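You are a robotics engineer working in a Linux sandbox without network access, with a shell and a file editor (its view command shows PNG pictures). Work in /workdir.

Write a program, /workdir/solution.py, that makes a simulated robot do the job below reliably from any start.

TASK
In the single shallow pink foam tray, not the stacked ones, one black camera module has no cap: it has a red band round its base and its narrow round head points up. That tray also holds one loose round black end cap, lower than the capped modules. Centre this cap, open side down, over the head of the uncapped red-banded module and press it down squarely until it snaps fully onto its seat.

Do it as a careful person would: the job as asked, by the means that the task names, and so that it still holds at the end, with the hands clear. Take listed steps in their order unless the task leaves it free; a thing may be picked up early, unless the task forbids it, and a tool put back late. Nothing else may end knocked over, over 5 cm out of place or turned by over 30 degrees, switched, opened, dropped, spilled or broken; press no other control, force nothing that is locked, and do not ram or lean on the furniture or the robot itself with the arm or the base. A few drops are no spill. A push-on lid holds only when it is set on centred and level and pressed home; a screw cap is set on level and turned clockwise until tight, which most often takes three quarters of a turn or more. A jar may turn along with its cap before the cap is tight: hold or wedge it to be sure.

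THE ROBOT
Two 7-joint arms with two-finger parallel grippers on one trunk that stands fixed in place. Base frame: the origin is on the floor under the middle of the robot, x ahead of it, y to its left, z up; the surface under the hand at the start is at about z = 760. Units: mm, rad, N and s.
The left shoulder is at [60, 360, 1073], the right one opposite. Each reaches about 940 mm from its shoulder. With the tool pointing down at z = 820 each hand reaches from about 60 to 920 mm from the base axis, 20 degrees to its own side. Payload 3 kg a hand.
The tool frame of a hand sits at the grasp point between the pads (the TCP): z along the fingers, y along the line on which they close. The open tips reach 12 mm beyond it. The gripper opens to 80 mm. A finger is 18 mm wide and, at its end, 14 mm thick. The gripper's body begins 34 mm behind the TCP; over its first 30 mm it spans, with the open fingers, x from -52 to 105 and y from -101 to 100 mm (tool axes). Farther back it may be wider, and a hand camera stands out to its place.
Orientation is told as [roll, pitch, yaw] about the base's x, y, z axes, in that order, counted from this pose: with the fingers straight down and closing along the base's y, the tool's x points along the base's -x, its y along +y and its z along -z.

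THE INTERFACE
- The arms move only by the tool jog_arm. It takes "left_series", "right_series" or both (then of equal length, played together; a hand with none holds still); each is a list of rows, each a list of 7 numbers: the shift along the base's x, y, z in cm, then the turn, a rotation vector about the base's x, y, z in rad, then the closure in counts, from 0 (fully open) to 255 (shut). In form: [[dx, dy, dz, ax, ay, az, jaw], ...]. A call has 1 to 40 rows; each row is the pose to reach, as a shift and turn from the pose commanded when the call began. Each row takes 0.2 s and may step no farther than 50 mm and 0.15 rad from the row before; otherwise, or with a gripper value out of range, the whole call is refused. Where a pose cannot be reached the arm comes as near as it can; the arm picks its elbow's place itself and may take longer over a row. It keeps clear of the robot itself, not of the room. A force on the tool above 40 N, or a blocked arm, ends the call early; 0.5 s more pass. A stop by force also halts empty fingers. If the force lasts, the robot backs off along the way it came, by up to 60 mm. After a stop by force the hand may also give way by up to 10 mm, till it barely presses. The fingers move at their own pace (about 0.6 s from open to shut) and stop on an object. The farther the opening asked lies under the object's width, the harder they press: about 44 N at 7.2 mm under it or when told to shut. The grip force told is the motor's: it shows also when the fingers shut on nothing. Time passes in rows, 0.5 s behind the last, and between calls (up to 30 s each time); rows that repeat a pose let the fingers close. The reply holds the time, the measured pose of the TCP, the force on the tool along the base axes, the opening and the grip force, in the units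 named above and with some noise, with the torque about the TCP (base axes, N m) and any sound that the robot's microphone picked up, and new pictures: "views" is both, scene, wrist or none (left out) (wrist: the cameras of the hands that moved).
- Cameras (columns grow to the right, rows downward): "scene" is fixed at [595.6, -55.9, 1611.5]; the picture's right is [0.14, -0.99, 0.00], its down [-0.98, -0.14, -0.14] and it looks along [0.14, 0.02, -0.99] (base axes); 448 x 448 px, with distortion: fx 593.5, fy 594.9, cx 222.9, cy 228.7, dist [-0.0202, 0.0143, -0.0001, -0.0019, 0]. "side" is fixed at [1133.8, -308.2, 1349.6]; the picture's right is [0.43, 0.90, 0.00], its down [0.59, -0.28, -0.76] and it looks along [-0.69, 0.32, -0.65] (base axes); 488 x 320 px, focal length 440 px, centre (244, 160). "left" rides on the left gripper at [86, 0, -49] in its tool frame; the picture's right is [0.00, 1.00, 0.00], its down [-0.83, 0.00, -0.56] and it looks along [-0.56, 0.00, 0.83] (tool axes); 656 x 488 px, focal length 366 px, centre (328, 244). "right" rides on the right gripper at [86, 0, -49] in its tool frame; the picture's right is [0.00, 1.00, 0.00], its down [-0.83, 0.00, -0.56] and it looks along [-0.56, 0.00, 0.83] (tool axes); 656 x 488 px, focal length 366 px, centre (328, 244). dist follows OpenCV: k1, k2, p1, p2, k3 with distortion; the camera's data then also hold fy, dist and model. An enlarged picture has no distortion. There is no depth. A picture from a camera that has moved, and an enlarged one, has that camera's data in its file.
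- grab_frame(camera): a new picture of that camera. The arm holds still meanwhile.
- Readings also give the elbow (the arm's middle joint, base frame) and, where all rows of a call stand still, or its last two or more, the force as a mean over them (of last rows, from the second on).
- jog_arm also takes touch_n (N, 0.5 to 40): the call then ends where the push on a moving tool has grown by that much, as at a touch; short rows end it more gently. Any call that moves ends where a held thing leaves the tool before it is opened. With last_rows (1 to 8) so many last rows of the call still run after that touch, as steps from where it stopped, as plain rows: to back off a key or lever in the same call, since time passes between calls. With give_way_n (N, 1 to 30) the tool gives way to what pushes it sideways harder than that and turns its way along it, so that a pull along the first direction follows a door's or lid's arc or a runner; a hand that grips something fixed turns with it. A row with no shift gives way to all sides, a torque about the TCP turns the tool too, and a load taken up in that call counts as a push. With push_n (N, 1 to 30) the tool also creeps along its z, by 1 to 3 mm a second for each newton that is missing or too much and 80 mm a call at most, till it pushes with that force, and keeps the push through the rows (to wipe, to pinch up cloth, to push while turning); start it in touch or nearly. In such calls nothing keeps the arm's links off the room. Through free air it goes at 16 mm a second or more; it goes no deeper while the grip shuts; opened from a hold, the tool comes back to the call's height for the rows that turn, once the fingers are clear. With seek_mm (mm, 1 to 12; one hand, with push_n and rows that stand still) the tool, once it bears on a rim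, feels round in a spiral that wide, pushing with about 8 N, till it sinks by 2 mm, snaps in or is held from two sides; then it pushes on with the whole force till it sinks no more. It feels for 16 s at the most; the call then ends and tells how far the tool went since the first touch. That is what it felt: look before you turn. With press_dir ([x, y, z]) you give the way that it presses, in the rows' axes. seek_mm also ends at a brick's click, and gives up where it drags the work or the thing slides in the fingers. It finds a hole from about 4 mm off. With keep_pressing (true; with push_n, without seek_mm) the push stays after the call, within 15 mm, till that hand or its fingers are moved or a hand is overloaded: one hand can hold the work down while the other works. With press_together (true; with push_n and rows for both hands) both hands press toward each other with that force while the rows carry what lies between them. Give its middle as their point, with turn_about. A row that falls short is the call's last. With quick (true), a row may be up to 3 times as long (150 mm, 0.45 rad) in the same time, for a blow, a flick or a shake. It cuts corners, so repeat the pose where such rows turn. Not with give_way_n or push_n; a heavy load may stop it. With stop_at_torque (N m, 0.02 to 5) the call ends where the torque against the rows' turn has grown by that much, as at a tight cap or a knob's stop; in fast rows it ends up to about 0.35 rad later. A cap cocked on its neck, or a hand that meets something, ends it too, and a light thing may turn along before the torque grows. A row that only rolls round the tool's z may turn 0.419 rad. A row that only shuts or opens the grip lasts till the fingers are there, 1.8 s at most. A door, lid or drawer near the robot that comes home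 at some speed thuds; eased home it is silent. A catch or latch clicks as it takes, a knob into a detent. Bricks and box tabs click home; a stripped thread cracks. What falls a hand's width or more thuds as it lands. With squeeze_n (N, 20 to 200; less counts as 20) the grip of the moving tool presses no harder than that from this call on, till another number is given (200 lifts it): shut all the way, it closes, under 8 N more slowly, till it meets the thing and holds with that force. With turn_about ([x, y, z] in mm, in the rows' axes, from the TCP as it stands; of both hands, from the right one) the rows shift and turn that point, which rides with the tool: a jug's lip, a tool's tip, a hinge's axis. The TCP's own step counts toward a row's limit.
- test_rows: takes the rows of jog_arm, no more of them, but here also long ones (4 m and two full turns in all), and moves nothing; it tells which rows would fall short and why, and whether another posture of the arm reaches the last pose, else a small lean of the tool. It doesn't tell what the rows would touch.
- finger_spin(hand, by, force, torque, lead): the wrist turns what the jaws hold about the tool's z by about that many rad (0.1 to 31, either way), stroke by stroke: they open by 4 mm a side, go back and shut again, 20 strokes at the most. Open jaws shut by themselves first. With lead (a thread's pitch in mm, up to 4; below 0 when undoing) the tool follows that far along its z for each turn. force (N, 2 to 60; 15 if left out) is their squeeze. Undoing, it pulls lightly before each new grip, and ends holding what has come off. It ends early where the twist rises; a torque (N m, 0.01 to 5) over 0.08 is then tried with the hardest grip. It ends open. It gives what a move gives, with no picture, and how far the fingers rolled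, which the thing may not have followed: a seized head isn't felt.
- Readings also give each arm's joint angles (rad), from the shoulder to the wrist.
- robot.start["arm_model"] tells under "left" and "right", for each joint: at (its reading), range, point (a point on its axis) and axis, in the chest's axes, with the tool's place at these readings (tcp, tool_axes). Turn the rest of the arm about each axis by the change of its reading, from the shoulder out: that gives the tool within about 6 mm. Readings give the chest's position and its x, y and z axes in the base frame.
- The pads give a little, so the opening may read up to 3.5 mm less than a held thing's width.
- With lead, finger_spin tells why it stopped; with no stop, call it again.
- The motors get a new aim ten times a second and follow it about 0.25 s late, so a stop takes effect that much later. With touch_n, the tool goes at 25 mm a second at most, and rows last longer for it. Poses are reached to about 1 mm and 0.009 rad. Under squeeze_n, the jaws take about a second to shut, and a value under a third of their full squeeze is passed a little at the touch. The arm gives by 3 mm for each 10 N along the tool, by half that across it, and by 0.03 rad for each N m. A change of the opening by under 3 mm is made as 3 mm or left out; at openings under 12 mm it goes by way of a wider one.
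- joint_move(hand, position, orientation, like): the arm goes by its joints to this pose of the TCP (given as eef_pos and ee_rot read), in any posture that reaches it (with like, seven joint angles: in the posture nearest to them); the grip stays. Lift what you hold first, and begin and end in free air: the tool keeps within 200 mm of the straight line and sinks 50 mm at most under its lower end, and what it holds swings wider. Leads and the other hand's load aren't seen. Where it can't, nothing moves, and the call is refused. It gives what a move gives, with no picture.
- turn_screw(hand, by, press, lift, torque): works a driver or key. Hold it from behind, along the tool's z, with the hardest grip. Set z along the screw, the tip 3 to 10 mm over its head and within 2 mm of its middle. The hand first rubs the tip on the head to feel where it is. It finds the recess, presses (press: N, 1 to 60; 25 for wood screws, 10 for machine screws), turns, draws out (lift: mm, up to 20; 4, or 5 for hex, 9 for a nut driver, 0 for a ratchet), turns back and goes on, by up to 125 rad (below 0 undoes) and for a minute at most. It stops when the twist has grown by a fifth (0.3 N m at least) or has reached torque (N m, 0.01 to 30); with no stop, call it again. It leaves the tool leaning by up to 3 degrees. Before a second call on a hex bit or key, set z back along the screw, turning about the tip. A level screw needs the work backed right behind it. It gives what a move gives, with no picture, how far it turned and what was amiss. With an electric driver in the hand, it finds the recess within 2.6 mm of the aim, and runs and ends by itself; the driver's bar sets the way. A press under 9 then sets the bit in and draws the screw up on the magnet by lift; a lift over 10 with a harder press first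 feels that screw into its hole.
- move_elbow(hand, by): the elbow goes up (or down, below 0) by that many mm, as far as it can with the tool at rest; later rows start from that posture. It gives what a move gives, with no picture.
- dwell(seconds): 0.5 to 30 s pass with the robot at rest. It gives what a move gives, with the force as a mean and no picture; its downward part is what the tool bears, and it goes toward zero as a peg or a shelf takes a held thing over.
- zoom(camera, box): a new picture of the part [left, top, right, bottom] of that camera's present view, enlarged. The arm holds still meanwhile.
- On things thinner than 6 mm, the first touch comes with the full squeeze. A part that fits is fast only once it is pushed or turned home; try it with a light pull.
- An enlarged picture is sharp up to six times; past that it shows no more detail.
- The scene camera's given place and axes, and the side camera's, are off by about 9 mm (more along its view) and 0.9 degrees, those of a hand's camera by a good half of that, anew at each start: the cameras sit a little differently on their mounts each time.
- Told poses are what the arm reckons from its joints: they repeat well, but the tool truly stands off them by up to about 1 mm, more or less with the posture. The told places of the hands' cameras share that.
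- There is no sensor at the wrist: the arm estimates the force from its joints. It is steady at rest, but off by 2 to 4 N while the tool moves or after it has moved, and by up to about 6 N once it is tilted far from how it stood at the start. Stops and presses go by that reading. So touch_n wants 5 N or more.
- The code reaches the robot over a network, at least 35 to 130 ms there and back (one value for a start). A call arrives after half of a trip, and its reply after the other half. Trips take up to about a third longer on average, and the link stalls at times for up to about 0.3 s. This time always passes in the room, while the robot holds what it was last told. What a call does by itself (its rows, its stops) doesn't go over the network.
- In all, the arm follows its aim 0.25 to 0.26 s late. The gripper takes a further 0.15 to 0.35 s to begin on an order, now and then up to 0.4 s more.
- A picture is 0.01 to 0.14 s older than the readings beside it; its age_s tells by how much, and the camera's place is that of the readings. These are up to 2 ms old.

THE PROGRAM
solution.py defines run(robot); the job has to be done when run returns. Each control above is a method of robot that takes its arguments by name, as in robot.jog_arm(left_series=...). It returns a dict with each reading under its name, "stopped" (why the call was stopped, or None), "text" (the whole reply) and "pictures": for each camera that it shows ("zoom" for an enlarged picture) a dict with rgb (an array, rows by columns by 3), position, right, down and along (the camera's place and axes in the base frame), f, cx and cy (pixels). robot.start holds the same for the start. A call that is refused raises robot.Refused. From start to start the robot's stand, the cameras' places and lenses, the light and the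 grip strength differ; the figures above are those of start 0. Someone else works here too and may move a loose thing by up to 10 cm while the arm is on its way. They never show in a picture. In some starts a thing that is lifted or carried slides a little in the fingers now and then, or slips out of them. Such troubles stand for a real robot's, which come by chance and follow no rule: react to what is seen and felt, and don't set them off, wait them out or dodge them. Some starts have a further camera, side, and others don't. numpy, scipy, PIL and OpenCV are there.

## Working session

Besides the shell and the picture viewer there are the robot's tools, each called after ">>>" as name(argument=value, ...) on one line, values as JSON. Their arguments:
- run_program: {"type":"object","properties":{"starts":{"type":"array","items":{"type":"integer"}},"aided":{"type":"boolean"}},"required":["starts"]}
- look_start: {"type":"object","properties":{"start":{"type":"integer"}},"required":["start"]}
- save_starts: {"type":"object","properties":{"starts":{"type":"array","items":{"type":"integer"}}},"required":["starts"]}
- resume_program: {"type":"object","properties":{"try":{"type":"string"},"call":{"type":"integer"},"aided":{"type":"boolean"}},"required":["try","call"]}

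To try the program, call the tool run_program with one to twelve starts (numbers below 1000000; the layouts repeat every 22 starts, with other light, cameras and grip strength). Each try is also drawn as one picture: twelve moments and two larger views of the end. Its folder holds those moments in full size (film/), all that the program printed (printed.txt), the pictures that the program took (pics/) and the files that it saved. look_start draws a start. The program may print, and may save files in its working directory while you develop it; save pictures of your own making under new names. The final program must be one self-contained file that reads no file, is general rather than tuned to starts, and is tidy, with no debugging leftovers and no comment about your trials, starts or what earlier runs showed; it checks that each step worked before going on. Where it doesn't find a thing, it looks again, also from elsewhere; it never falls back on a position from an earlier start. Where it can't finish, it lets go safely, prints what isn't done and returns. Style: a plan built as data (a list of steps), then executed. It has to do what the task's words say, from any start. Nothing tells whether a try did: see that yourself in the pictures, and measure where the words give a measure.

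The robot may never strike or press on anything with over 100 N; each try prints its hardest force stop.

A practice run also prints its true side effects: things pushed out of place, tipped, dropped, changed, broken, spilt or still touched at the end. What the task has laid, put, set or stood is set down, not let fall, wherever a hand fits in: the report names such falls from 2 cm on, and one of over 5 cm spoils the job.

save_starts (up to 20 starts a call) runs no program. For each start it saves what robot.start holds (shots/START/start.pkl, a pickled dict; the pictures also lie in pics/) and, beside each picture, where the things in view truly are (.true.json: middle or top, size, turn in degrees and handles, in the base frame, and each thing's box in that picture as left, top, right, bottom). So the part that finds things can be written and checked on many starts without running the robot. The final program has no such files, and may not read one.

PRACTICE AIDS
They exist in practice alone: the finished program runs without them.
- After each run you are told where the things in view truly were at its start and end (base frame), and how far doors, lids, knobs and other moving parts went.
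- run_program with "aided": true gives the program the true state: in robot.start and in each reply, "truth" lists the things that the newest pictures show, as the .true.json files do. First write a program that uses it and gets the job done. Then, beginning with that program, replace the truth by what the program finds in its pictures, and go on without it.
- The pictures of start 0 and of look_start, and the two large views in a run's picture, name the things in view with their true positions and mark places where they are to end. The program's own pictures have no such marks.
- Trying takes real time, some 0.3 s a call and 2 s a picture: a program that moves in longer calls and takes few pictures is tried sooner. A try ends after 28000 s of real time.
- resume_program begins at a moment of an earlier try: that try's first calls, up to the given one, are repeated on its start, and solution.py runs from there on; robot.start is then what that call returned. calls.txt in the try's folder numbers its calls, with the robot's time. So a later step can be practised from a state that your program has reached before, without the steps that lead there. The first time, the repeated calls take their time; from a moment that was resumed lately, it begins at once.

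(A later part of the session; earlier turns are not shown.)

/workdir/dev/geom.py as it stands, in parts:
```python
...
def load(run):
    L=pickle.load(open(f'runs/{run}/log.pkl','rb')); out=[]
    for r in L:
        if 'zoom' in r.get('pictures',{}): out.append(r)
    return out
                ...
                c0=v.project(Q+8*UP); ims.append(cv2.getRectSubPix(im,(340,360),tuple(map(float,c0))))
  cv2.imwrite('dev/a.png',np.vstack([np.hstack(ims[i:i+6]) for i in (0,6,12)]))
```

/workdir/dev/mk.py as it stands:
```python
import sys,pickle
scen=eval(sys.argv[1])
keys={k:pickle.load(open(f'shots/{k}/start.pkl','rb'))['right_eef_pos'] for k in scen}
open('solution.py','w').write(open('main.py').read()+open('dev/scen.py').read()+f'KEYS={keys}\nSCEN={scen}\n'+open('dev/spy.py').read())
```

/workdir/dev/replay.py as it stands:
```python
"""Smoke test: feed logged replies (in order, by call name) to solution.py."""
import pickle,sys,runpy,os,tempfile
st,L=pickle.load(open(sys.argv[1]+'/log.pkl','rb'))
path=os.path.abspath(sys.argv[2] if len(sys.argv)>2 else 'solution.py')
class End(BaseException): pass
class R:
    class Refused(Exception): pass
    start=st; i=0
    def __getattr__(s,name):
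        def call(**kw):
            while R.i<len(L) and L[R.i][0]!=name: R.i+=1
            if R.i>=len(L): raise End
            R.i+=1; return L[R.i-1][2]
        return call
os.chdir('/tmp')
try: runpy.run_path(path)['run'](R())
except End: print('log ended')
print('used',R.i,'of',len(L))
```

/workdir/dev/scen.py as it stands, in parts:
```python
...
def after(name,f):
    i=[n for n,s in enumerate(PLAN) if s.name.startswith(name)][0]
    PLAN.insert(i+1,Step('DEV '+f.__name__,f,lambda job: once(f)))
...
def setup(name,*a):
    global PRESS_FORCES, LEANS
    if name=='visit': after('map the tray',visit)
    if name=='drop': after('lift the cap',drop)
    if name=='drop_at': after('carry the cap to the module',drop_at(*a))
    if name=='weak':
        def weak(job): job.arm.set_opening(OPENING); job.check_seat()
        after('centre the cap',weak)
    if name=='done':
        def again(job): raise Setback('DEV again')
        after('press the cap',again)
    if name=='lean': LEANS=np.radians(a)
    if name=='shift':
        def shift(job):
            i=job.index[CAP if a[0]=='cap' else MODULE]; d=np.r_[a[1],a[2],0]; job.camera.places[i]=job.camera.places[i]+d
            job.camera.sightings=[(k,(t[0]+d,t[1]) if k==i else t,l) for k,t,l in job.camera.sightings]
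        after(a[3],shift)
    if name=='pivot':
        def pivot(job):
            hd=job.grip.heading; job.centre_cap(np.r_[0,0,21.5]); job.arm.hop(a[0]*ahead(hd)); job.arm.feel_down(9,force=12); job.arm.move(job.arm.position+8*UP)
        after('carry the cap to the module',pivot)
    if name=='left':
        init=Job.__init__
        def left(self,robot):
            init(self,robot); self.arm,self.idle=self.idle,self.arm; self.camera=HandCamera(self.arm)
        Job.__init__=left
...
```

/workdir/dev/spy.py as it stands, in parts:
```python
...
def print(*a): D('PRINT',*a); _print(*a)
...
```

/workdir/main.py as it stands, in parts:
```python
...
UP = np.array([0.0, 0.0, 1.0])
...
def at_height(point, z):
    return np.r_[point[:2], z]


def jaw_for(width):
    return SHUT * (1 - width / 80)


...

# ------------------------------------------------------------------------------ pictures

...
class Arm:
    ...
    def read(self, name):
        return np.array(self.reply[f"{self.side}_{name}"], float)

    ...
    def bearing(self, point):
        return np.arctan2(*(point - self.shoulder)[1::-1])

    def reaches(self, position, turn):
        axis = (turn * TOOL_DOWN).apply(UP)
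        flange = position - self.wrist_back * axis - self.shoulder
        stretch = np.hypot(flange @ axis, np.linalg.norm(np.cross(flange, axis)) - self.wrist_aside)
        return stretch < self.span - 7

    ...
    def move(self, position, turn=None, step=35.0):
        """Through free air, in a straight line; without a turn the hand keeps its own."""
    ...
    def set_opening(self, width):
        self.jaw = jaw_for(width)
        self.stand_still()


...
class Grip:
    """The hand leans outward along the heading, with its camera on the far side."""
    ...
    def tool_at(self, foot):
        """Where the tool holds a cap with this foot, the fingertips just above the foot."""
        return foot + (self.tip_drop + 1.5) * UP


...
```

```bash
cd /workdir && python - <<'E'
import pickle
for n in (2,4,9,3):
    L=pickle.load(open(f'runs/007_start{n}/log.pkl','rb'))
    print('start',n)
    for r in L[:14]:
        red=[t['centre'] for t in r.get('truth',[]) if 'red' in t['name']]
        if 'right_eef_pos' in r: print('  ',r['time'],r['right_eef_pos'],r['right_ee_rot'],r['right_grip_width'],red)
E
grep "^#\|STEP" runs/016_start2/detail.txt | head -24 | cut -c1-110
```

```text
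start 2
   4.8 [699.6, -59.4, 949.3] [0.002, -0.002, 0.297] 79.9 [[790.0, -50.0, 778.0]]
   8.7 [705.4, -90.6, 900.6] [0.0, -0.002, 1.901] 79.9 [[790.0, -50.0, 778.0]]
   12.8 [735.1, -35.0, 890.4] [0.0, 0.349, -2.693] 79.9 [[790.0, -50.0, 778.0]]
   14.7 [774.7, -55.1, 827.9] [-0.002, 0.351, -2.74] 79.9 [[872.0, -102.0, 778.0]]
start 4
   4.6 [699.8, -60.0, 950.0] [-0.003, -0.002, 0.298] 80.0 [[740.0, -50.0, 778.0]]
   8.4 [655.0, -89.6, 900.3] [0.004, 0.001, 1.903] 80.0 [[740.0, -50.0, 778.0]]
   12.5 [685.0, -35.1, 889.6] [0.002, 0.352, -2.665] 80.0 [[740.0, -50.0, 778.0]]
   14.3 [725.4, -55.6, 828.3] [-0.005, 0.349, -2.714] 80.0 [[796.0, -52.0, 778.0]]
   16.0 [734.9, 35.5, 823.7] [-0.002, 0.349, -2.618] 44.0 [[796.0, -52.0, 778.0]]
   18.1 [749.8, 40.3, 784.6] [0.007, 0.349, -2.615] 44.0 [[796.0, -52.0, 778.0]]
start 9
   4.6 [699.5, -59.9, 950.0] [-0.003, -0.001, 0.302] 80.0 [[740.0, -50.0, 778.0]]
   8.4 [655.4, -90.1, 899.9] [0.002, 0.0, 1.896] 80.0 [[740.0, -50.0, 778.0]]
   12.5 [684.6, -35.1, 890.5] [0.004, 0.349, -2.66] 80.0 [[740.0, -50.0, 778.0]]
   14.3 [725.2, -54.6, 827.9] [-0.003, 0.351, -2.712] 80.0 [[716.0, -103.0, 778.0]]
start 3
   5.6 [699.6, -60.0, 950.0] [0.0, -0.003, 0.302] 80.0 [[790.0, -100.0, 778.0]]
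   9.4 [705.4, -89.3, 900.3] [-0.004, 0.007, 1.899] 80.0 [[790.0, -100.0, 778.0]]
   13.2 [735.0, -85.5, 889.9] [0.007, 0.346, -2.747] 80.0 [[790.0, -100.0, 778.0]]
   15.0 [774.7, -105.2, 827.7] [-0.002, 0.349, -2.798] 80.0 [[790.0, -100.0, 778.0]]
   16.7 [785.2, -15.6, 824.3] [-0.005, 0.345, -2.702] 43.9 [[790.0, -100.0, 778.0]]
   18.8 [799.5, -9.6, 784.4] [0.005, 0.352, -2.698] 43.9 [[790.0, -100.0, 778.0]]
STEP park the idle arm None 
#1 t1.3 l [493.3, 234.8, 1058.5] [0.0, 0.0, 0.0] F [0.0, 0.0, 0.0] w 79.9 q4 2.405   
#2 t3.3 l [409.6, 379.9, 1072.4] [0.0, 0.0, 0.0] F [1.1, -2.1, 2.5] w 79.9 q4 2.66   
STEP find the module and the loose cap None [([790.0, -50.0, 778.0], 0)]
#3 t5.8 r [687.8, -99.8, 999.9] [0.0, 0.0, 0.0] F [1.7, -0.6, 1.0] w 79.9 q4 1.609   
STEP map the tray from above None [([790.0, -50.0, 778.0], 0), ([800.0, 40.0, 774.0], 0)]
#7 t13.5 r [719.1, -62.5, 978.1] [-0.003, 0.29, 1.969] F [-0.7, -0.7, 0.1] w 79.9 q4 1.353   
#8 t17.3 r [744.8, -31.8, 960.3] [0.0, 0.525, -2.695] F [2.0, -0.9, 2.0] w 79.9 q4 1.686   
STEP DEV visit None [([790.0, -50.0, 778.0], 0), ([800.0, 40.0, 774.0], 0)]
#12 t20.5 r [790.1, -50.2, 892.4] [-0.005, 0.388, -2.739] F [1.4, -0.2, 1.6] w 79.9 q4 1.415   
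#13 t21.9 r [790.2, -50.2, 827.6] [-0.003, 0.382, -2.738] F [2.2, -0.6, 1.3] w 79.9 q4 1.37   
#14 t23.6 r [790.2, -50.2, 827.7] [-0.003, 0.382, -2.738] F [2.1, -0.6, 1.1] w 79.9 q4 1.37   
#15 t25.2 r [790.5, -50.0, 932.5] [-0.003, 0.382, -2.738] F [0.5, 1.8, 1.4] w 79.9 q4 1.41   
STEP choose a grip None [([790.0, -50.0, 778.0], 0), ([800.0, 40.0, 774.0], 0)]
STEP go over the cap [28. 22.] [([790.0, -50.0, 778.0], 0), ([800.0, 40.0, 774.0], 0)]
#16 t26.8 r [787.3, 32.6, 893.4] [-0.002, 0.386, -2.653] F [1.8, 1.4, 1.7] w 37.4 q4 1.197   
#18 t28.9 r [799.6, 39.5, 811.4] [-0.002, 0.386, -2.653] F [2.9, 1.7, 0.4] w 37.4 q4 1.012   
STEP grasp the cap [28. 22.] [([790.0, -50.0, 778.0], 0), ([800.0, 40.0, 774.0], 0)]
#20 t30.7 r [799.9, 40.1, 791.1] [-0.002, 0.386, -2.653] F [2.4, 0.6, 1.6] w 37.4 q4 0.974   
#22 t34.1 r [799.7, 40.0, 782.7] [0.0, 0.386, -2.653] F [2.1, 0.5, 2.1] w 37.4 q4 0.956 {'touch_n': 6}  stoppe
#23 t36.0 r [799.7, 39.1, 784.2] [-0.002, 0.386, -2.653] F [1.2, 0.5, 1.2] w 37.4 q4 0.965   
#24 t38.0 r [799.8, 39.0, 784.2] [-0.002, 0.386, -2.644] F [1.3, 0.0, 1.6] w 24.8 q4 0.965   
STEP lift the cap [28. 22.] [([790.0, -50.0, 778.0], 0), ([800.0, 39.0, 775.0], 2)]
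#25 t39.8 r [800.0, 38.9, 812.1] [-0.002, 0.386, -2.644] F [2.3, 0.5, 1.3] w 24.8 q4 1.014   
```

```bash
cd /workdir && python - <<'E'
s=open('dev/scen.py').read()
s=s.replace("    if name=='left':","""    if name=='reloc':
        def reloc(job):
            arm=job.arm; p0,t0=arm.aim,arm.aim_turn; jaw=arm.jaw
            src=at_height(job.cap if a[0]=='cap' else job.module,768); dst=src+np.r_[a[1],a[2],0]
            for lean in np.radians([14,18,22,26,30,34,38,42,46]):
                g1,g2=Grip(arm.bearing(src),lean),Grip(arm.bearing(dst),lean)
                if arm.reaches(g1.tool_at(src),g1.turn) and arm.reaches(g2.tool_at(dst)+5*UP,g2.turn): break
            up=(6 if a[0]=='mod' else 1)*UP
            arm.jaw=jaw_for(44); arm.move(g1.tool_at(src)+60*UP,g1.turn); arm.move(g1.tool_at(src)+up,step=10); arm.set_opening(0)
            arm.move(arm.aim+26*UP,step=10); arm.move(g2.tool_at(dst)+up+26*UP,g2.turn,step=15); arm.move(g2.tool_at(dst)+up+.5*UP,step=5); arm.set_opening(40)
            arm.move(arm.aim+50*UP,step=15); arm.jaw=jaw; arm.move(p0,t0)
        after(a[3],reloc)
    if name=='left':""")
open('dev/scen.py','w').write(s)
E
python dev/mk.py "{2:('reloc','mod',82,-52,'choose a grip'),9:('reloc','mod',-24,-53,'choose a grip'),0:('reloc','cap',-40,60,'choose a grip'),5:('reloc','mod',88,35,'choose a grip')}" && timeout 250 python dev/replay.py runs/014_start2 2>&1 | tail -1; grep -n "STEP\|PRINT" runs/016_start0/detail.txt | cut -c1-140 | sed -n 6,16p
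```

```text
used 60 of 60
26:STEP go over the cap [25. 22.] [([790.0, -100.0, 778.0], 0), ([800.0, -10.0, 774.0], 0)]
33:STEP grasp the cap [25. 22.] [([790.0, -100.0, 778.0], 0), ([800.0, -10.0, 774.0], 0)]
40:STEP lift the cap [25. 22.] [([790.0, -100.0, 778.0], 0), ([800.0, -11.0, 774.0], 1)]
43:STEP DEV drop [25. 22.] [([790.0, -100.0, 778.0], 0), ([800.0, -11.0, 802.0], 1)]
46:STEP carry the cap to the module [25. 22.] [([790.0, -100.0, 778.0], 0), ([800.0, -11.0, 774.0], 0)]
51:STEP centre the cap and set it over the head [20. 22.] [([790.0, -100.0, 778.0], 0), ([800.0, -11.0, 774.0], 0)]
52:PRINT could not centre the cap and set it over the head: the cap slipped out of the fingers
53:STEP come to rest [20. 22.] [([790.0, -100.0, 778.0], 0), ([800.0, -11.0, 774.0], 0)]
55:STEP carry the cap to free floor [20. 22.] [([790.0, -100.0, 778.0], 0), ([800.0, -11.0, 774.0], 0)]
56:STEP set the cap down [20. 22.] [([790.0, -100.0, 778.0], 0), ([800.0, -11.0, 774.0], 0)]
57:STEP open the fingers [20. 22.] [([790.0, -100.0, 778.0], 0), ([800.0, -11.0, 774.0], 0)]
```

>>> run_program(starts=[2,9,0,5], aided=true)

```text
start 2: the program ran to its end; ended at 96 s after 72 calls; force stops 0; side effects: none; picture: runs/017_start2/film.png
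truly, at the start (base frame, mm): red-banded reject module middle [790.0, -50.0, 778.0], turned -90.0 degrees; round cap middle [757.0, -201.0, 785.0], turned 80.0 degrees; camera module middle [757.0, -201.0, 778.0], turned 80.0 degrees; round cap middle [764.0, -166.0, 785.0], turned -150.0 degrees; round cap middle [789.0, -203.0, 785.0], turned -140.0 degrees; camera module middle [764.0, -166.0, 778.0], turned -150.0 degrees; camera module middle [789.0, -203.0, 778.0], turned -140.0 degrees; round cap middle [798.0, -158.0, 785.0], turned -145.0 degrees; camera module middle [878.0, -286.0, 823.0], turned -97.0 degrees; camera module middle [878.0, -319.0, 823.0], turned -81.0 degrees; camera module middle [798.0, -158.0, 778.0], turned -145.0 degrees; camera module middle [877.0, -353.0, 823.0], turned -88.0 degrees; camera module middle [876.0, -386.0, 823.0], turned -84.0 degrees; camera module middle [877.0, -420.0, 823.0], turned -87.0 degrees; camera module middle [911.0, -319.0, 823.0], turned -90.0 degrees; camera module middle [912.0, -286.0, 823.0], turned -93.0 degrees
truly, at the end (base frame, mm): red-banded reject module middle [874.0, -102.0, 778.0], turned -95.0 degrees; round cap middle [874.0, -102.0, 785.0], turned -101.0 degrees; round cap middle [798.0, -158.0, 785.0], turned -145.0 degrees; camera module middle [798.0, -158.0, 778.0], turned -145.0 degrees; round cap middle [764.0, -166.0, 785.0], turned -150.0 degrees; round cap middle [789.0, -203.0, 785.0], turned -140.0 degrees; camera module middle [764.0, -166.0, 778.0], turned -150.0 degrees; camera module middle [789.0, -203.0, 778.0], turned -140.0 degrees; round cap middle [757.0, -201.0, 785.0], turned 80.0 degrees; camera module middle [757.0, -201.0, 778.0], turned 80.0 degrees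; foam work tray middle [931.0, -51.0, 774.0], turned -90.0 degrees; camera module middle [878.0, -286.0, 823.0], turned -97.0 degrees; camera module middle [912.0, -286.0, 823.0], turned -93.0 degrees; round cap middle [1047.0, -209.0, 785.0], turned -165.0 degrees; camera module middle [1047.0, -209.0, 778.0], turned -165.0 degrees; round cap middle [1090.0, -60.0, 785.0], turned 160.0 degrees
scenario ('reloc', 'mod', 82, -52, 'choose a grip')
cap -0.5 mm over its seat, 0.4 mm off centre, tilted 0.4 degrees, snap heard
done: the cap is snapped onto the red-banded module

start 9: the program ran to its end; ended at 83 s after 60 calls; force stops 0; side effects: none; picture: runs/017_start9/film.png
truly, at the start (base frame, mm): red-banded reject module middle [740.0, -50.0, 778.0], turned -90.0 degrees; round cap middle [707.0, -201.0, 785.0], turned 80.0 degrees; camera module middle [707.0, -201.0, 778.0], turned 80.0 degrees; round cap middle [739.0, -203.0, 785.0], turned -140.0 degrees; round cap middle [714.0, -166.0, 785.0], turned -150.0 degrees; camera module middle [739.0, -203.0, 778.0], turned -140.0 degrees; camera module middle [714.0, -166.0, 778.0], turned -150.0 degrees; round cap middle [748.0, -158.0, 785.0], turned -145.0 degrees; camera module middle [828.0, -286.0, 823.0], turned -97.0 degrees; camera module middle [828.0, -319.0, 823.0], turned -81.0 degrees; camera module middle [748.0, -158.0, 778.0], turned -145.0 degrees; camera module middle [827.0, -353.0, 823.0], turned -88.0 degrees; round cap middle [900.0, 301.0, 965.0], turned 139.0 degrees; camera module middle [900.0, 301.0, 958.0], turned 139.0 degrees; round cap middle [901.0, 273.0, 965.0], turned 128.0 degrees; camera module middle [901.0, 273.0, 958.0], turned 128.0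 degrees
truly, at the end (base frame, mm): red-banded reject module middle [718.0, -103.0, 778.0], turned -93.0 degrees; round cap middle [718.0, -103.0, 785.0], turned -100.0 degrees; round cap middle [714.0, -166.0, 785.0], turned -150.0 degrees; round cap middle [748.0, -158.0, 785.0], turned -145.0 degrees; camera module middle [714.0, -166.0, 778.0], turned -150.0 degrees; camera module middle [748.0, -158.0, 778.0], turned -145.0 degrees; round cap middle [707.0, -201.0, 785.0], turned 80.0 degrees; round cap middle [739.0, -203.0, 785.0], turned -140.0 degrees; camera module middle [707.0, -201.0, 778.0], turned 80.0 degrees; camera module middle [739.0, -203.0, 778.0], turned -140.0 degrees; foam work tray middle [881.0, -51.0, 774.0], turned -90.0 degrees; camera module middle [828.0, -286.0, 823.0], turned -97.0 degrees; camera module middle [862.0, -286.0, 823.0], turned -93.0 degrees; camera module middle [828.0, -319.0, 823.0], turned -81.0 degrees; camera module middle [895.0, -286.0, 823.0], turned -92.0 degrees; camera module middle [861.0, -319.0, 823.0], turned -90.0 degrees
scenario ('reloc', 'mod', -24, -53, 'choose a grip')
cap +0.1 mm over its seat, 0.1 mm off centre, tilted 0.2 degrees, snap heard
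done: the cap is snapped onto the red-banded module

start 0: the program crashed; ended at 54 s after 30 calls; force stops 1, the hardest at 45 N; side effects: work tray is still touched; reject module/cap is still touched; picture: runs/017_start0/film.png
truly, at the start (base frame, mm): red-banded reject module middle [790.0, -100.0, 778.0], turned -90.0 degrees; round cap middle [757.0, -251.0, 785.0], turned 80.0 degrees; round cap middle [764.0, -216.0, 785.0], turned -150.0 degrees; camera module middle [757.0, -251.0, 778.0], turned 80.0 degrees; camera module middle [764.0, -216.0, 778.0], turned -150.0 degrees; round cap middle [800.0, -10.0, 774.0], turned -90.0 degrees; round cap middle [789.0, -253.0, 785.0], turned -140.0 degrees; round cap middle [798.0, -208.0, 785.0], turned -145.0 degrees; camera module middle [789.0, -253.0, 778.0], turned -140.0 degrees; camera module middle [798.0, -208.0, 778.0], turned -145.0 degrees; camera module middle [878.0, -336.0, 823.0], turned -97.0 degrees; camera module middle [878.0, -369.0, 823.0], turned -81.0 degrees; foam stacking tray middle [960.0, 377.0, 918.0], turned -90.0 degrees; foam channel tray middle [959.0, 392.0, 953.0], turned -88.0 degrees; foam stacking tray middle [931.0, 359.0, 782.0], turned -88.0 degrees; foam stacking tray middle [964.0, 374.0, 872.0], turned -91.0 degrees
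truly, at the end (base frame, mm): red-banded reject module middle [790.0, -100.0, 778.0], turned -90.0 degrees; round cap middle [763.0, 49.0, 788.0], turned -85.0 degrees; foam work tray middle [930.0, -101.0, 774.0], turned -90.0 degrees; round cap middle [798.0, -208.0, 785.0], turned -145.0 degrees; camera module middle [798.0, -208.0, 778.0], turned -145.0 degrees; round cap middle [764.0, -216.0, 785.0], turned -150.0 degrees; camera module middle [764.0, -216.0, 778.0], turned -150.0 degrees; round cap middle [1041.0, 60.0, 785.0], turned -160.0 degrees; camera module middle [1041.0, 60.0, 778.0], turned -160.0 degrees; round cap middle [757.0, -251.0, 785.0], turned 80.0 degrees; camera module middle [757.0, -251.0, 778.0], turned 80.0 degrees; round cap middle [789.0, -253.0, 785.0], turned -140.0 degrees; camera module middle [789.0, -253.0, 778.0], turned -140.0 degrees; round cap middle [1068.0, 60.0, 785.0], turned 160.0 degrees; round cap middle [1094.0, 61.0, 785.0], turned -170.0 degrees; foam stacking tray middle [931.0, 359.0, 782.0], turned -88.0 degrees
scenario ('reloc', 'cap', -40, 60, 'choose a grip')
could not map the tray from above: the module is no longer where it was
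could not DEV reloc: a move was stopped (stopped in row 4 (right hand): the force on the tool passed its limit at 45 N (the readings are from after the stop); the commanded pose is now the measured one)
Traceback (most recent call last):
  File "solution.py", line 1023, in run
    try: _run(Spy(robot))
         ~~~~^^^^^^^^^^^^
  File "solution.py", line 973, in run
    _run0(robot)
    ~~~~~^^^^^^^
  File "solution.py", line 904, in run
    works(step)
    ~~~~~^^^^^^
  File "solution.py", line 895, in works
    step.action(job)
    ~~~~~~~~~~~^^^^^
  File "solution.py", line 1013, in g
    def g(job): D('STEP',n,job.grip and np.degrees([job.grip.heading,job.grip.lean]).round(0),truth(job.arm.robot)); f(job)
                                                                                                                     ~^^^^^
  File "solution.py", line 836, in carry_to_free_spot
    self.arm.move(self.arm.position + (spot[2] + CARRY - self.held_foot[2]) * UP, step=5)
                                                         ^^^^^^^^^^^^^^
  File "solution.py", line 563, in held_foot
    return position + axes @ self.held
                      ~~~~~^~~~~~~~~~~
ValueError: matmul: Input operand 1 does not have enough dimensions (has 0, gufunc core with signature (n?,k),(k,m?)->(n?,m?) requires 1)

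start 5: the program ran to its end; ended at 526 s after 380 calls; force stops 0; side effects: none; picture: runs/017_start5/film.png
truly, at the start (base frame, mm): red-banded reject module middle [790.0, -50.0, 778.0], turned -90.0 degrees; round cap middle [757.0, -201.0, 785.0], turned 80.0 degrees; camera module middle [757.0, -201.0, 778.0], turned 80.0 degrees; round cap middle [764.0, -166.0, 785.0], turned -150.0 degrees; round cap middle [789.0, -203.0, 785.0], turned -140.0 degrees; camera module middle [764.0, -166.0, 778.0], turned -150.0 degrees; camera module middle [789.0, -203.0, 778.0], turned -140.0 degrees; round cap middle [798.0, -158.0, 785.0], turned -145.0 degrees; camera module middle [798.0, -158.0, 778.0], turned -145.0 degrees; camera module middle [878.0, -286.0, 823.0], turned -97.0 degrees; camera module middle [878.0, -319.0, 823.0], turned -81.0 degrees; camera module middle [877.0, -353.0, 823.0], turned -88.0 degrees; camera module middle [876.0, -386.0, 823.0], turned -84.0 degrees; camera module middle [877.0, -420.0, 823.0], turned -87.0 degrees; camera module middle [911.0, -319.0, 823.0], turned -90.0 degrees; camera module middle [912.0, -286.0, 823.0], turned -93.0 degrees
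truly, at the end (base frame, mm): red-banded reject module middle [878.0, -14.0, 778.0], turned -91.0 degrees; round cap middle [811.0, -18.0, 774.0], turned -93.0 degrees; round cap middle [798.0, -158.0, 785.0], turned -145.0 degrees; round cap middle [764.0, -166.0, 785.0], turned -150.0 degrees; camera module middle [798.0, -158.0, 778.0], turned -145.0 degrees; camera module middle [764.0, -166.0, 778.0], turned -150.0 degrees; round cap middle [757.0, -201.0, 785.0], turned 80.0 degrees; round cap middle [789.0, -203.0, 785.0], turned -140.0 degrees; camera module middle [757.0, -201.0, 778.0], turned 80.0 degrees; camera module middle [789.0, -203.0, 778.0], turned -140.0 degrees; foam work tray middle [931.0, -51.0, 774.0], turned -90.0 degrees; camera module middle [878.0, -286.0, 823.0], turned -97.0 degrees; camera module middle [912.0, -286.0, 823.0], turned -93.0 degrees; camera module middle [878.0, -319.0, 823.0], turned -81.0 degrees; camera module middle [945.0, -286.0, 823.0], turned -93.0 degrees; camera module middle [911.0, -319.0, 823.0], turned -90.0 degrees
scenario ('reloc', 'mod', 88, 35, 'choose a grip')
could not carry the cap to the module: the module is no longer where it was
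could not carry the cap to the module: the module is out of reach with this grip
could not carry the cap to the module: the module is out of reach with this grip
could not carry the cap to the module: the module could not be measured
could not carry the cap to the module: the module could not be measured
could not carry the cap to the module: the module is out of reach with this grip
could not carry the cap to the module: the module could not be measured
could not carry the cap to the module: the module could not be measured
not done: the cap is not known to be snapped onto the red-banded module
```

```bash
cd /workdir && sed -n 1,22p runs/017_start0/detail.txt | cut -c1-130; echo; grep -n "" runs/017_start5/detail.txt | awk -F: '$1>55' | grep -v mount | cut -c1-125 | sed -n 1,42p;  grep "STEP go over\|STEP carry the cap to the m\|PRINT" runs/017_start5/detail.txt | cut -c1-140
```

```text
PRINT scenario ('reloc', 'cap', -40, 60, 'choose a grip')
STEP park the idle arm None 
#1 t1.3 l [608.9, 168.0, 1000.4] [0.0, 0.0, 0.0] F [0.7, 0.6, -0.4] w 80.0 q4 2.037   
#2 t4.1 l [409.6, 380.1, 1072.9] [0.0, 0.0, 0.0] F [0.1, 0.0, 0.6] w 80.0 q4 2.658   
STEP find the module and the loose cap None [([790.0, -100.0, 778.0], 0), ([800.0, -10.0, 774.0], 0)]
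#3 t6.0 r [684.2, -137.7, 1000.0] [0.0, 0.0, 0.0] F [0.5, -1.9, -0.8] w 80.0 q4 1.691   
     fit CAP [ 785.63 -104.37  769.8 ] tilt [-0.6  0.1] q 0.34
     fit CAP [ 776.47 -105.92  781.15] tilt [4.8 3.8] q 0.32
     fit CAP [ 776.38 -105.95  781.3 ] tilt [4.7 4. ] q 0.32
     fit CAP [ 785.54 -104.37  769.92] tilt [-0.5  0. ] q 0.34
     fit CAP [ 785.55 -104.38  769.9 ] tilt [-0.5  0.1] q 0.35
     fit MOD [ 792.6  -103.09  758.93] tilt [0. 0.] q 0.9
     band 0.92
     fit CAP [802.05 -13.68 760.15] tilt [-0.2  0.1] q 0.81
     mount [ 0.   3.2 -4.9] [-0.003   0.0004  0.0003] place 0 [ 793.36 -102.94  765.44]
     mount [ 0.   3.2 -4.9] [-0.003   0.0004  0.0003] place 1 [802.79 -13.52 766.68]
STEP map the tray from above None [([790.0, -100.0, 778.0], 0), ([800.0, -10.0, 774.0], 0)]
#7 t12.5 r [715.0, -107.5, 978.1] [0.0, 0.281, 1.883] F [-0.1, -2.0, -0.8] w 80.0 q4 1.468   
#8 t16.3 r [742.9, -81.0, 960.3] [0.003, 0.524, -2.751] F [1.3, -0.6, -0.7] w 80.0 q4 1.787   
     fit CAP [798.55 -10.15 766.32] tilt [0. 0.] q 0.74
     mount [ 1.1  1.7 -5.8] [-0.0027  0.0035  0.0009] place 1 [800.83 -11.36 766.92]
     fit MOD [ 790.46 -101.04  764.94] tilt [0. 0.] q 0.92

56:     fit MOD [ 761.41 -160.42  768.97] tilt [0. 0.] q 0.47
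57:     band 0.0
58:PRINT could not carry the cap to the module: the module is no longer where it was
59:STEP come to rest [23. 22.] [([878.0, -14.0, 778.0], 0), ([679.0, -97.0, 802.0], 1)]
60:#42 t61.5 r [677.9, -97.4, 812.2] [0.004, 0.386, -2.739] F [0.4, 1.0, 0.3] w 24.6 q4 1.913   
61:STEP carry the cap to free floor [23. 22.] [([878.0, -14.0, 778.0], 0), ([679.0, -97.0, 802.0], 1)]
62:#43 t62.7 r [677.9, -97.4, 812.2] [0.004, 0.386, -2.739] F [0.5, 0.9, 0.3] w 24.6 q4 1.913   
63:#44 t64.8 r [752.1, -98.0, 812.1] [-0.003, 0.381, -2.951] F [1.9, 1.5, 0.6] w 24.6 q4 1.627   
64:#45 t66.2 r [752.1, -98.0, 794.1] [-0.003, 0.381, -2.951] F [-0.6, 0.7, 0.0] w 24.6 q4 1.606   
65:STEP set the cap down [23. 22.] [([878.0, -14.0, 778.0], 0), ([753.0, -98.0, 784.0], 1)]
66:#46 t69.5 r [752.4, -98.2, 784.4] [-0.003, 0.379, -2.952] F [-0.2, -0.3, 1.3] w 24.6 q4 1.593 {'touch_n': 5}  stopped in r
67:#47 t70.7 r [752.6, -98.2, 785.5] [-0.003, 0.381, -2.951] F [-1.0, -0.1, 0.8] w 24.6 q4 1.595   
68:STEP open the fingers [23. 22.] [([878.0, -14.0, 778.0], 0), ([753.0, -98.0, 775.0], 1)]
69:#48 t72.8 r [752.6, -98.2, 785.5] [-0.003, 0.381, -2.96] F [-0.2, 0.4, 1.8] w 37.6 q4 1.595   
70:STEP take the hand away [23. 22.] [([878.0, -14.0, 778.0], 0), ([753.0, -98.0, 774.0], 0)]
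71:#49 t74.4 r [752.4, -97.8, 810.0] [-0.004, 0.379, -2.96] F [1.7, 0.1, -0.5] w 37.6 q4 1.623   
72:#50 t76.2 r [709.0, -114.1, 939.5] [-0.004, 0.381, -2.96] F [-0.5, 0.7, -0.4] w 37.6 q4 1.888   
73:STEP park the idle arm [23. 22.] [([878.0, -14.0, 778.0], 0), ([753.0, -98.0, 774.0], 0)]
74:STEP find the module and the loose cap [23. 22.] [([878.0, -14.0, 778.0], 0), ([753.0, -98.0, 774.0], 0)]
75:#51 t80.0 r [695.7, -76.4, 972.2] [0.007, 0.182, 1.546] F [-0.5, -0.2, -0.4] w 37.6 q4 1.435   
76:#52 t83.6 r [684.2, -45.0, 999.6] [0.005, 0.005, -0.005] F [0.3, 0.8, 1.0] w 37.6 q4 1.503   
77:     fit CAP [752.42 -97.64 769.17] tilt [ 0.3 -0.2] q 0.74
78:     fit CAP [857.1  -15.74 787.34] tilt [3.8 2.8] q 0.35
79:     fit CAP [857.12 -15.74 787.33] tilt [3.8 2.8] q 0.35
80:     fit CAP [857.07 -15.74 787.36] tilt [3.9 2.8] q 0.35
81:     fit CAP [865.91 -14.92 780.3 ] tilt [-6.8  1.2] q 0.31
82:     fit CAP [867.09 -14.64 778.83] tilt [ 0.3 -0.1] q 0.39
83:     fit MOD [877.68 -13.46 768.1 ] tilt [0. 0.] q 0.89
84:     band 0.9
87:STEP map the tray from above [23. 22.] [([878.0, -14.0, 778.0], 0), ([753.0, -98.0, 774.0], 0)]
88:#56 t90.2 r [724.2, -62.3, 978.6] [0.005, 0.285, 1.88] F [0.5, 0.5, -0.6] w 37.6 q4 1.278   
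89:#57 t94.0 r [759.2, -77.9, 959.9] [0.007, 0.531, -2.761] F [1.6, 1.9, -1.7] w 37.6 q4 1.717   
90:     fit CAP [752.74 -98.   769.74] tilt [0. 0.] q 0.78
92:     fit MOD [876.89 -13.69 768.39] tilt [0. 0.] q 0.89
93:     band 0.94
95:STEP choose a grip [23. 22.] [([878.0, -14.0, 778.0], 0), ([753.0, -98.0, 774.0], 0)]
96:STEP go over the cap [11. 22.] [([878.0, -14.0, 778.0], 0), ([753.0, -98.0, 774.0], 0)]
97:#61 t97.1 r [737.6, -100.4, 895.2] [0.005, 0.386, -2.953] F [-0.2, 1.4, -0.5] w 37.6 q4 1.747   
98:     fit CAP [752.55 -97.84 768.8 ] tilt [0. 0.] q 0.92
100:#63 t99.1 r [752.2, -97.8, 812.6] [0.005, 0.386, -2.953] F [0.8, 1.0, 1.1] w 37.6 q4 1.627   
101:     fit CAP [752.63 -98.18 768.72] tilt [0. 0.] q 0.92
103:STEP grasp the cap [11. 22.] [([878.0, -14.0, 778.0], 0), ([753.0, -98.0, 774.0], 0)]
PRINT scenario ('reloc', 'mod', 88, 35, 'choose a grip')
STEP go over the cap [28. 22.] [([878.0, -14.0, 778.0], 0), ([800.0, 40.0, 774.0], 0)]
STEP carry the cap to the module [28. 22.] [([878.0, -14.0, 778.0], 0), ([800.0, 40.0, 802.0], 1)]
PRINT could not carry the cap to the module: the module is no longer where it was
STEP go over the cap [11. 22.] [([878.0, -14.0, 778.0], 0), ([753.0, -98.0, 774.0], 0)]
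STEP carry the cap to the module [11. 22.] [([878.0, -14.0, 778.0], 0), ([753.0, -98.0, 802.0], 2)]
PRINT could not carry the cap to the module: the module is out of reach with this grip
STEP go over the cap [23. 22.] [([878.0, -14.0, 778.0], 0), ([812.0, -39.0, 774.0], 0)]
STEP carry the cap to the module [23. 22.] [([878.0, -14.0, 778.0], 0), ([812.0, -39.0, 802.0], 1)]
PRINT could not carry the cap to the module: the module is out of reach with this grip
STEP go over the cap [ 4. 38.] [([878.0, -14.0, 778.0], 0), ([811.0, -25.0, 774.0], 0)]
STEP carry the cap to the module [ 4. 38.] [([878.0, -14.0, 778.0], 0), ([811.0, -25.0, 801.0], 0)]
PRINT could not carry the cap to the module: the module could not be measured
STEP go over the cap [ 3. 38.] [([878.0, -14.0, 778.0], 0), ([824.0, -34.0, 774.0], 0)]
STEP carry the cap to the module [ 3. 38.] [([878.0, -14.0, 778.0], 0), ([824.0, -33.0, 801.0], 1)]
PRINT could not carry the cap to the module: the module could not be measured
STEP go over the cap [25. 22.] [([878.0, -14.0, 778.0], 0), ([810.0, -17.0, 774.0], 0)]
STEP carry the cap to the module [25. 22.] [([878.0, -14.0, 778.0], 0), ([810.0, -17.0, 802.0], 0)]
PRINT could not carry the cap to the module: the module is out of reach with this grip
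STEP go over the cap [ 3. 38.] [([878.0, -14.0, 778.0], 0), ([823.0, -34.0, 774.0], 0)]
STEP carry the cap to the module [ 3. 38.] [([878.0, -14.0, 778.0], 0), ([823.0, -34.0, 801.0], 0)]
PRINT could not carry the cap to the module: the module could not be measured
STEP go over the cap [ 3. 38.] [([878.0, -14.0, 778.0], 0), ([825.0, -33.0, 774.0], 0)]
STEP carry the cap to the module [ 3. 38.] [([878.0, -14.0, 778.0], 0), ([825.0, -33.0, 801.0], 0)]
PRINT could not carry the cap to the module: the module could not be measured
PRINT not done: the cap is not known to be snapped onto the red-banded module
```

```bash
cd /workdir && sed -n 22,25p runs/017_start0/detail.txt | cut -c1-130; sed -n 44,56p runs/017_start5/detail.txt | cut -c1-130; awk '/STEP carry the cap to the module \[ 4. 38/{f=1} f{print; n++} n>14{exit}' runs/017_start5/detail.txt | cut -c1-130; cat > dev/pic.py <<'E'
"""pic.py RUN n1 n2 ... : contact sheet of the pictures of these calls -> dev/a.png"""
import pickle,sys,numpy as np,cv2
st,L=pickle.load(open(sys.argv[1]+'/log.pkl','rb'))
ims=[]
for n in map(int,sys.argv[2:]):
    p=list(L[n-1][2]['pictures'].values())[0]; im=cv2.resize(np.ascontiguousarray(p['rgb'][...,::-1]),(492,366),interpolation=cv2.INTER_AREA)
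    cv2.putText(im,f'{n} {L[n-1][0]}',(5,18),0,.6,(0,255,255),2); ims.append(im)
c=3 if len(ims)>4 else 2
while len(ims)%c: ims.append(ims[0]*0)
cv2.imwrite('dev/a.png',np.vstack([np.hstack(ims[i:i+c]) for i in range(0,len(ims),c)]))
E
grep -n "grab_frame" runs/017_start5/calls.txt | head
```

```text
     fit MOD [ 790.46 -101.04  764.94] tilt [0. 0.] q 0.92
     band 0.25
PRINT could not map the tray from above: the module is no longer where it was
STEP come to rest None [([790.0, -100.0, 778.0], 0), ([800.0, -10.0, 774.0], 0)]
     mount [ 0.2 -0.2  7.6] [ 0.0031 -0.0031 -0.0008] place 1 [799.26  39.8  769.35]
#27 t46.3 r [799.3, 40.1, 783.2] [-0.002, 0.38, -2.646] F [-0.7, 0.6, 0.6] w 38.0 q4 0.956 {'touch_n': 6}  stopped in row 14 (righ
#28 t48.2 r [799.3, 40.0, 784.9] [-0.002, 0.382, -2.644] F [1.7, 0.4, 0.0] w 38.0 q4 0.963   
#29 t50.2 r [799.3, 39.9, 784.8] [-0.002, 0.382, -2.644] F [1.7, 0.4, 0.0] w 24.6 q4 0.963   
STEP lift the cap [28. 22.] [([878.0, -14.0, 778.0], 0), ([800.0, 40.0, 774.0], 1)]
#30 t52.0 r [799.0, 39.6, 812.8] [-0.002, 0.382, -2.644] F [-0.4, 1.1, 0.0] w 24.6 q4 1.012   
     fit CAP [799.15  40.21 797.18] tilt [-0.6  0.2] q 0.84
STEP carry the cap to the module [28. 22.] [([878.0, -14.0, 778.0], 0), ([800.0, 40.0, 802.0], 1)]
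#32 t54.9 r [765.1, -60.4, 812.0] [0.004, 0.386, -2.739] F [-0.1, 1.2, -1.4] w 24.6 q4 1.504   
#34 t56.3 r [765.2, -60.3, 812.0] [0.004, 0.386, -2.739] F [-0.1, 1.1, -1.4] w 24.6 q4 1.504   
     fit MOD [759.98 -61.86 779.06] tilt [0. 0.] q 0.45
#39 t59.5 r [677.9, -97.5, 812.3] [0.004, 0.386, -2.739] F [0.4, 1.0, 0.3] w 24.6 q4 1.913   
     fit MOD [ 761.41 -160.42  768.97] tilt [0. 0.] q 0.47
STEP carry the cap to the module [ 4. 38.] [([878.0, -14.0, 778.0], 0), ([811.0, -25.0, 801.0], 0)]
#132 t214.1 r [852.6, -25.0, 812.8] [-0.002, 0.665, -2.74] F [-1.4, 0.8, 0.5] w 24.2 q4 1.056   
     fit MOD [876.82 -13.83 768.78] tilt [0. 0.] q 0.9
     band 0.03
#134 t215.5 r [852.6, -25.1, 812.8] [-0.002, 0.663, -2.74] F [-1.4, 1.1, 0.1] w 24.2 q4 1.056   
     fit MOD [876.85 -13.87 768.61] tilt [0. 0.] q 0.9
     band 0.02
#139 t218.7 r [765.3, -62.5, 812.6] [-0.002, 0.663, -2.742] F [0.7, 0.5, 0.9] w 24.2 q4 1.566   
     fit MOD [876.79 -14.03 769.  ] tilt [0. 0.] q 0.88
     band 0.9
     mount [-0.4 -0.7  7.9] [ 0.0014 -0.001  -0.0017] place 6 [877.12 -13.87 768.88]
#142 t221.5 r [851.9, -25.5, 812.6] [-0.002, 0.663, -2.74] F [1.2, -0.4, -0.7] w 24.2 q4 1.061   
     fit MOD [876.86 -13.79 769.03] tilt [0. 0.] q 0.9
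     band 0.03
#144 t222.9 r [851.9, -25.5, 812.7] [-0.002, 0.663, -2.742] F [1.2, -0.3, -0.7] w 24.2 q4 1.061   
4:4 6.1 s grab_frame
11:11 18.4 s grab_frame
35:35 56.4 s grab_frame
40:40 59.6 s grab_frame
53:53 83.7 s grab_frame
60:60 95.4 s grab_frame
83:83 135.5 s grab_frame
90:90 147.0 s grab_frame
113:113 185.2 s grab_frame
120:120 197.2 s grab_frame
```

```bash
cd /workdir && python dev/pic.py runs/017_start5 35 40 133 141 && cp dev/a.png dev/b.png && python dev/pic.py runs/017_start0 10 5
```

```text
(no output)
```

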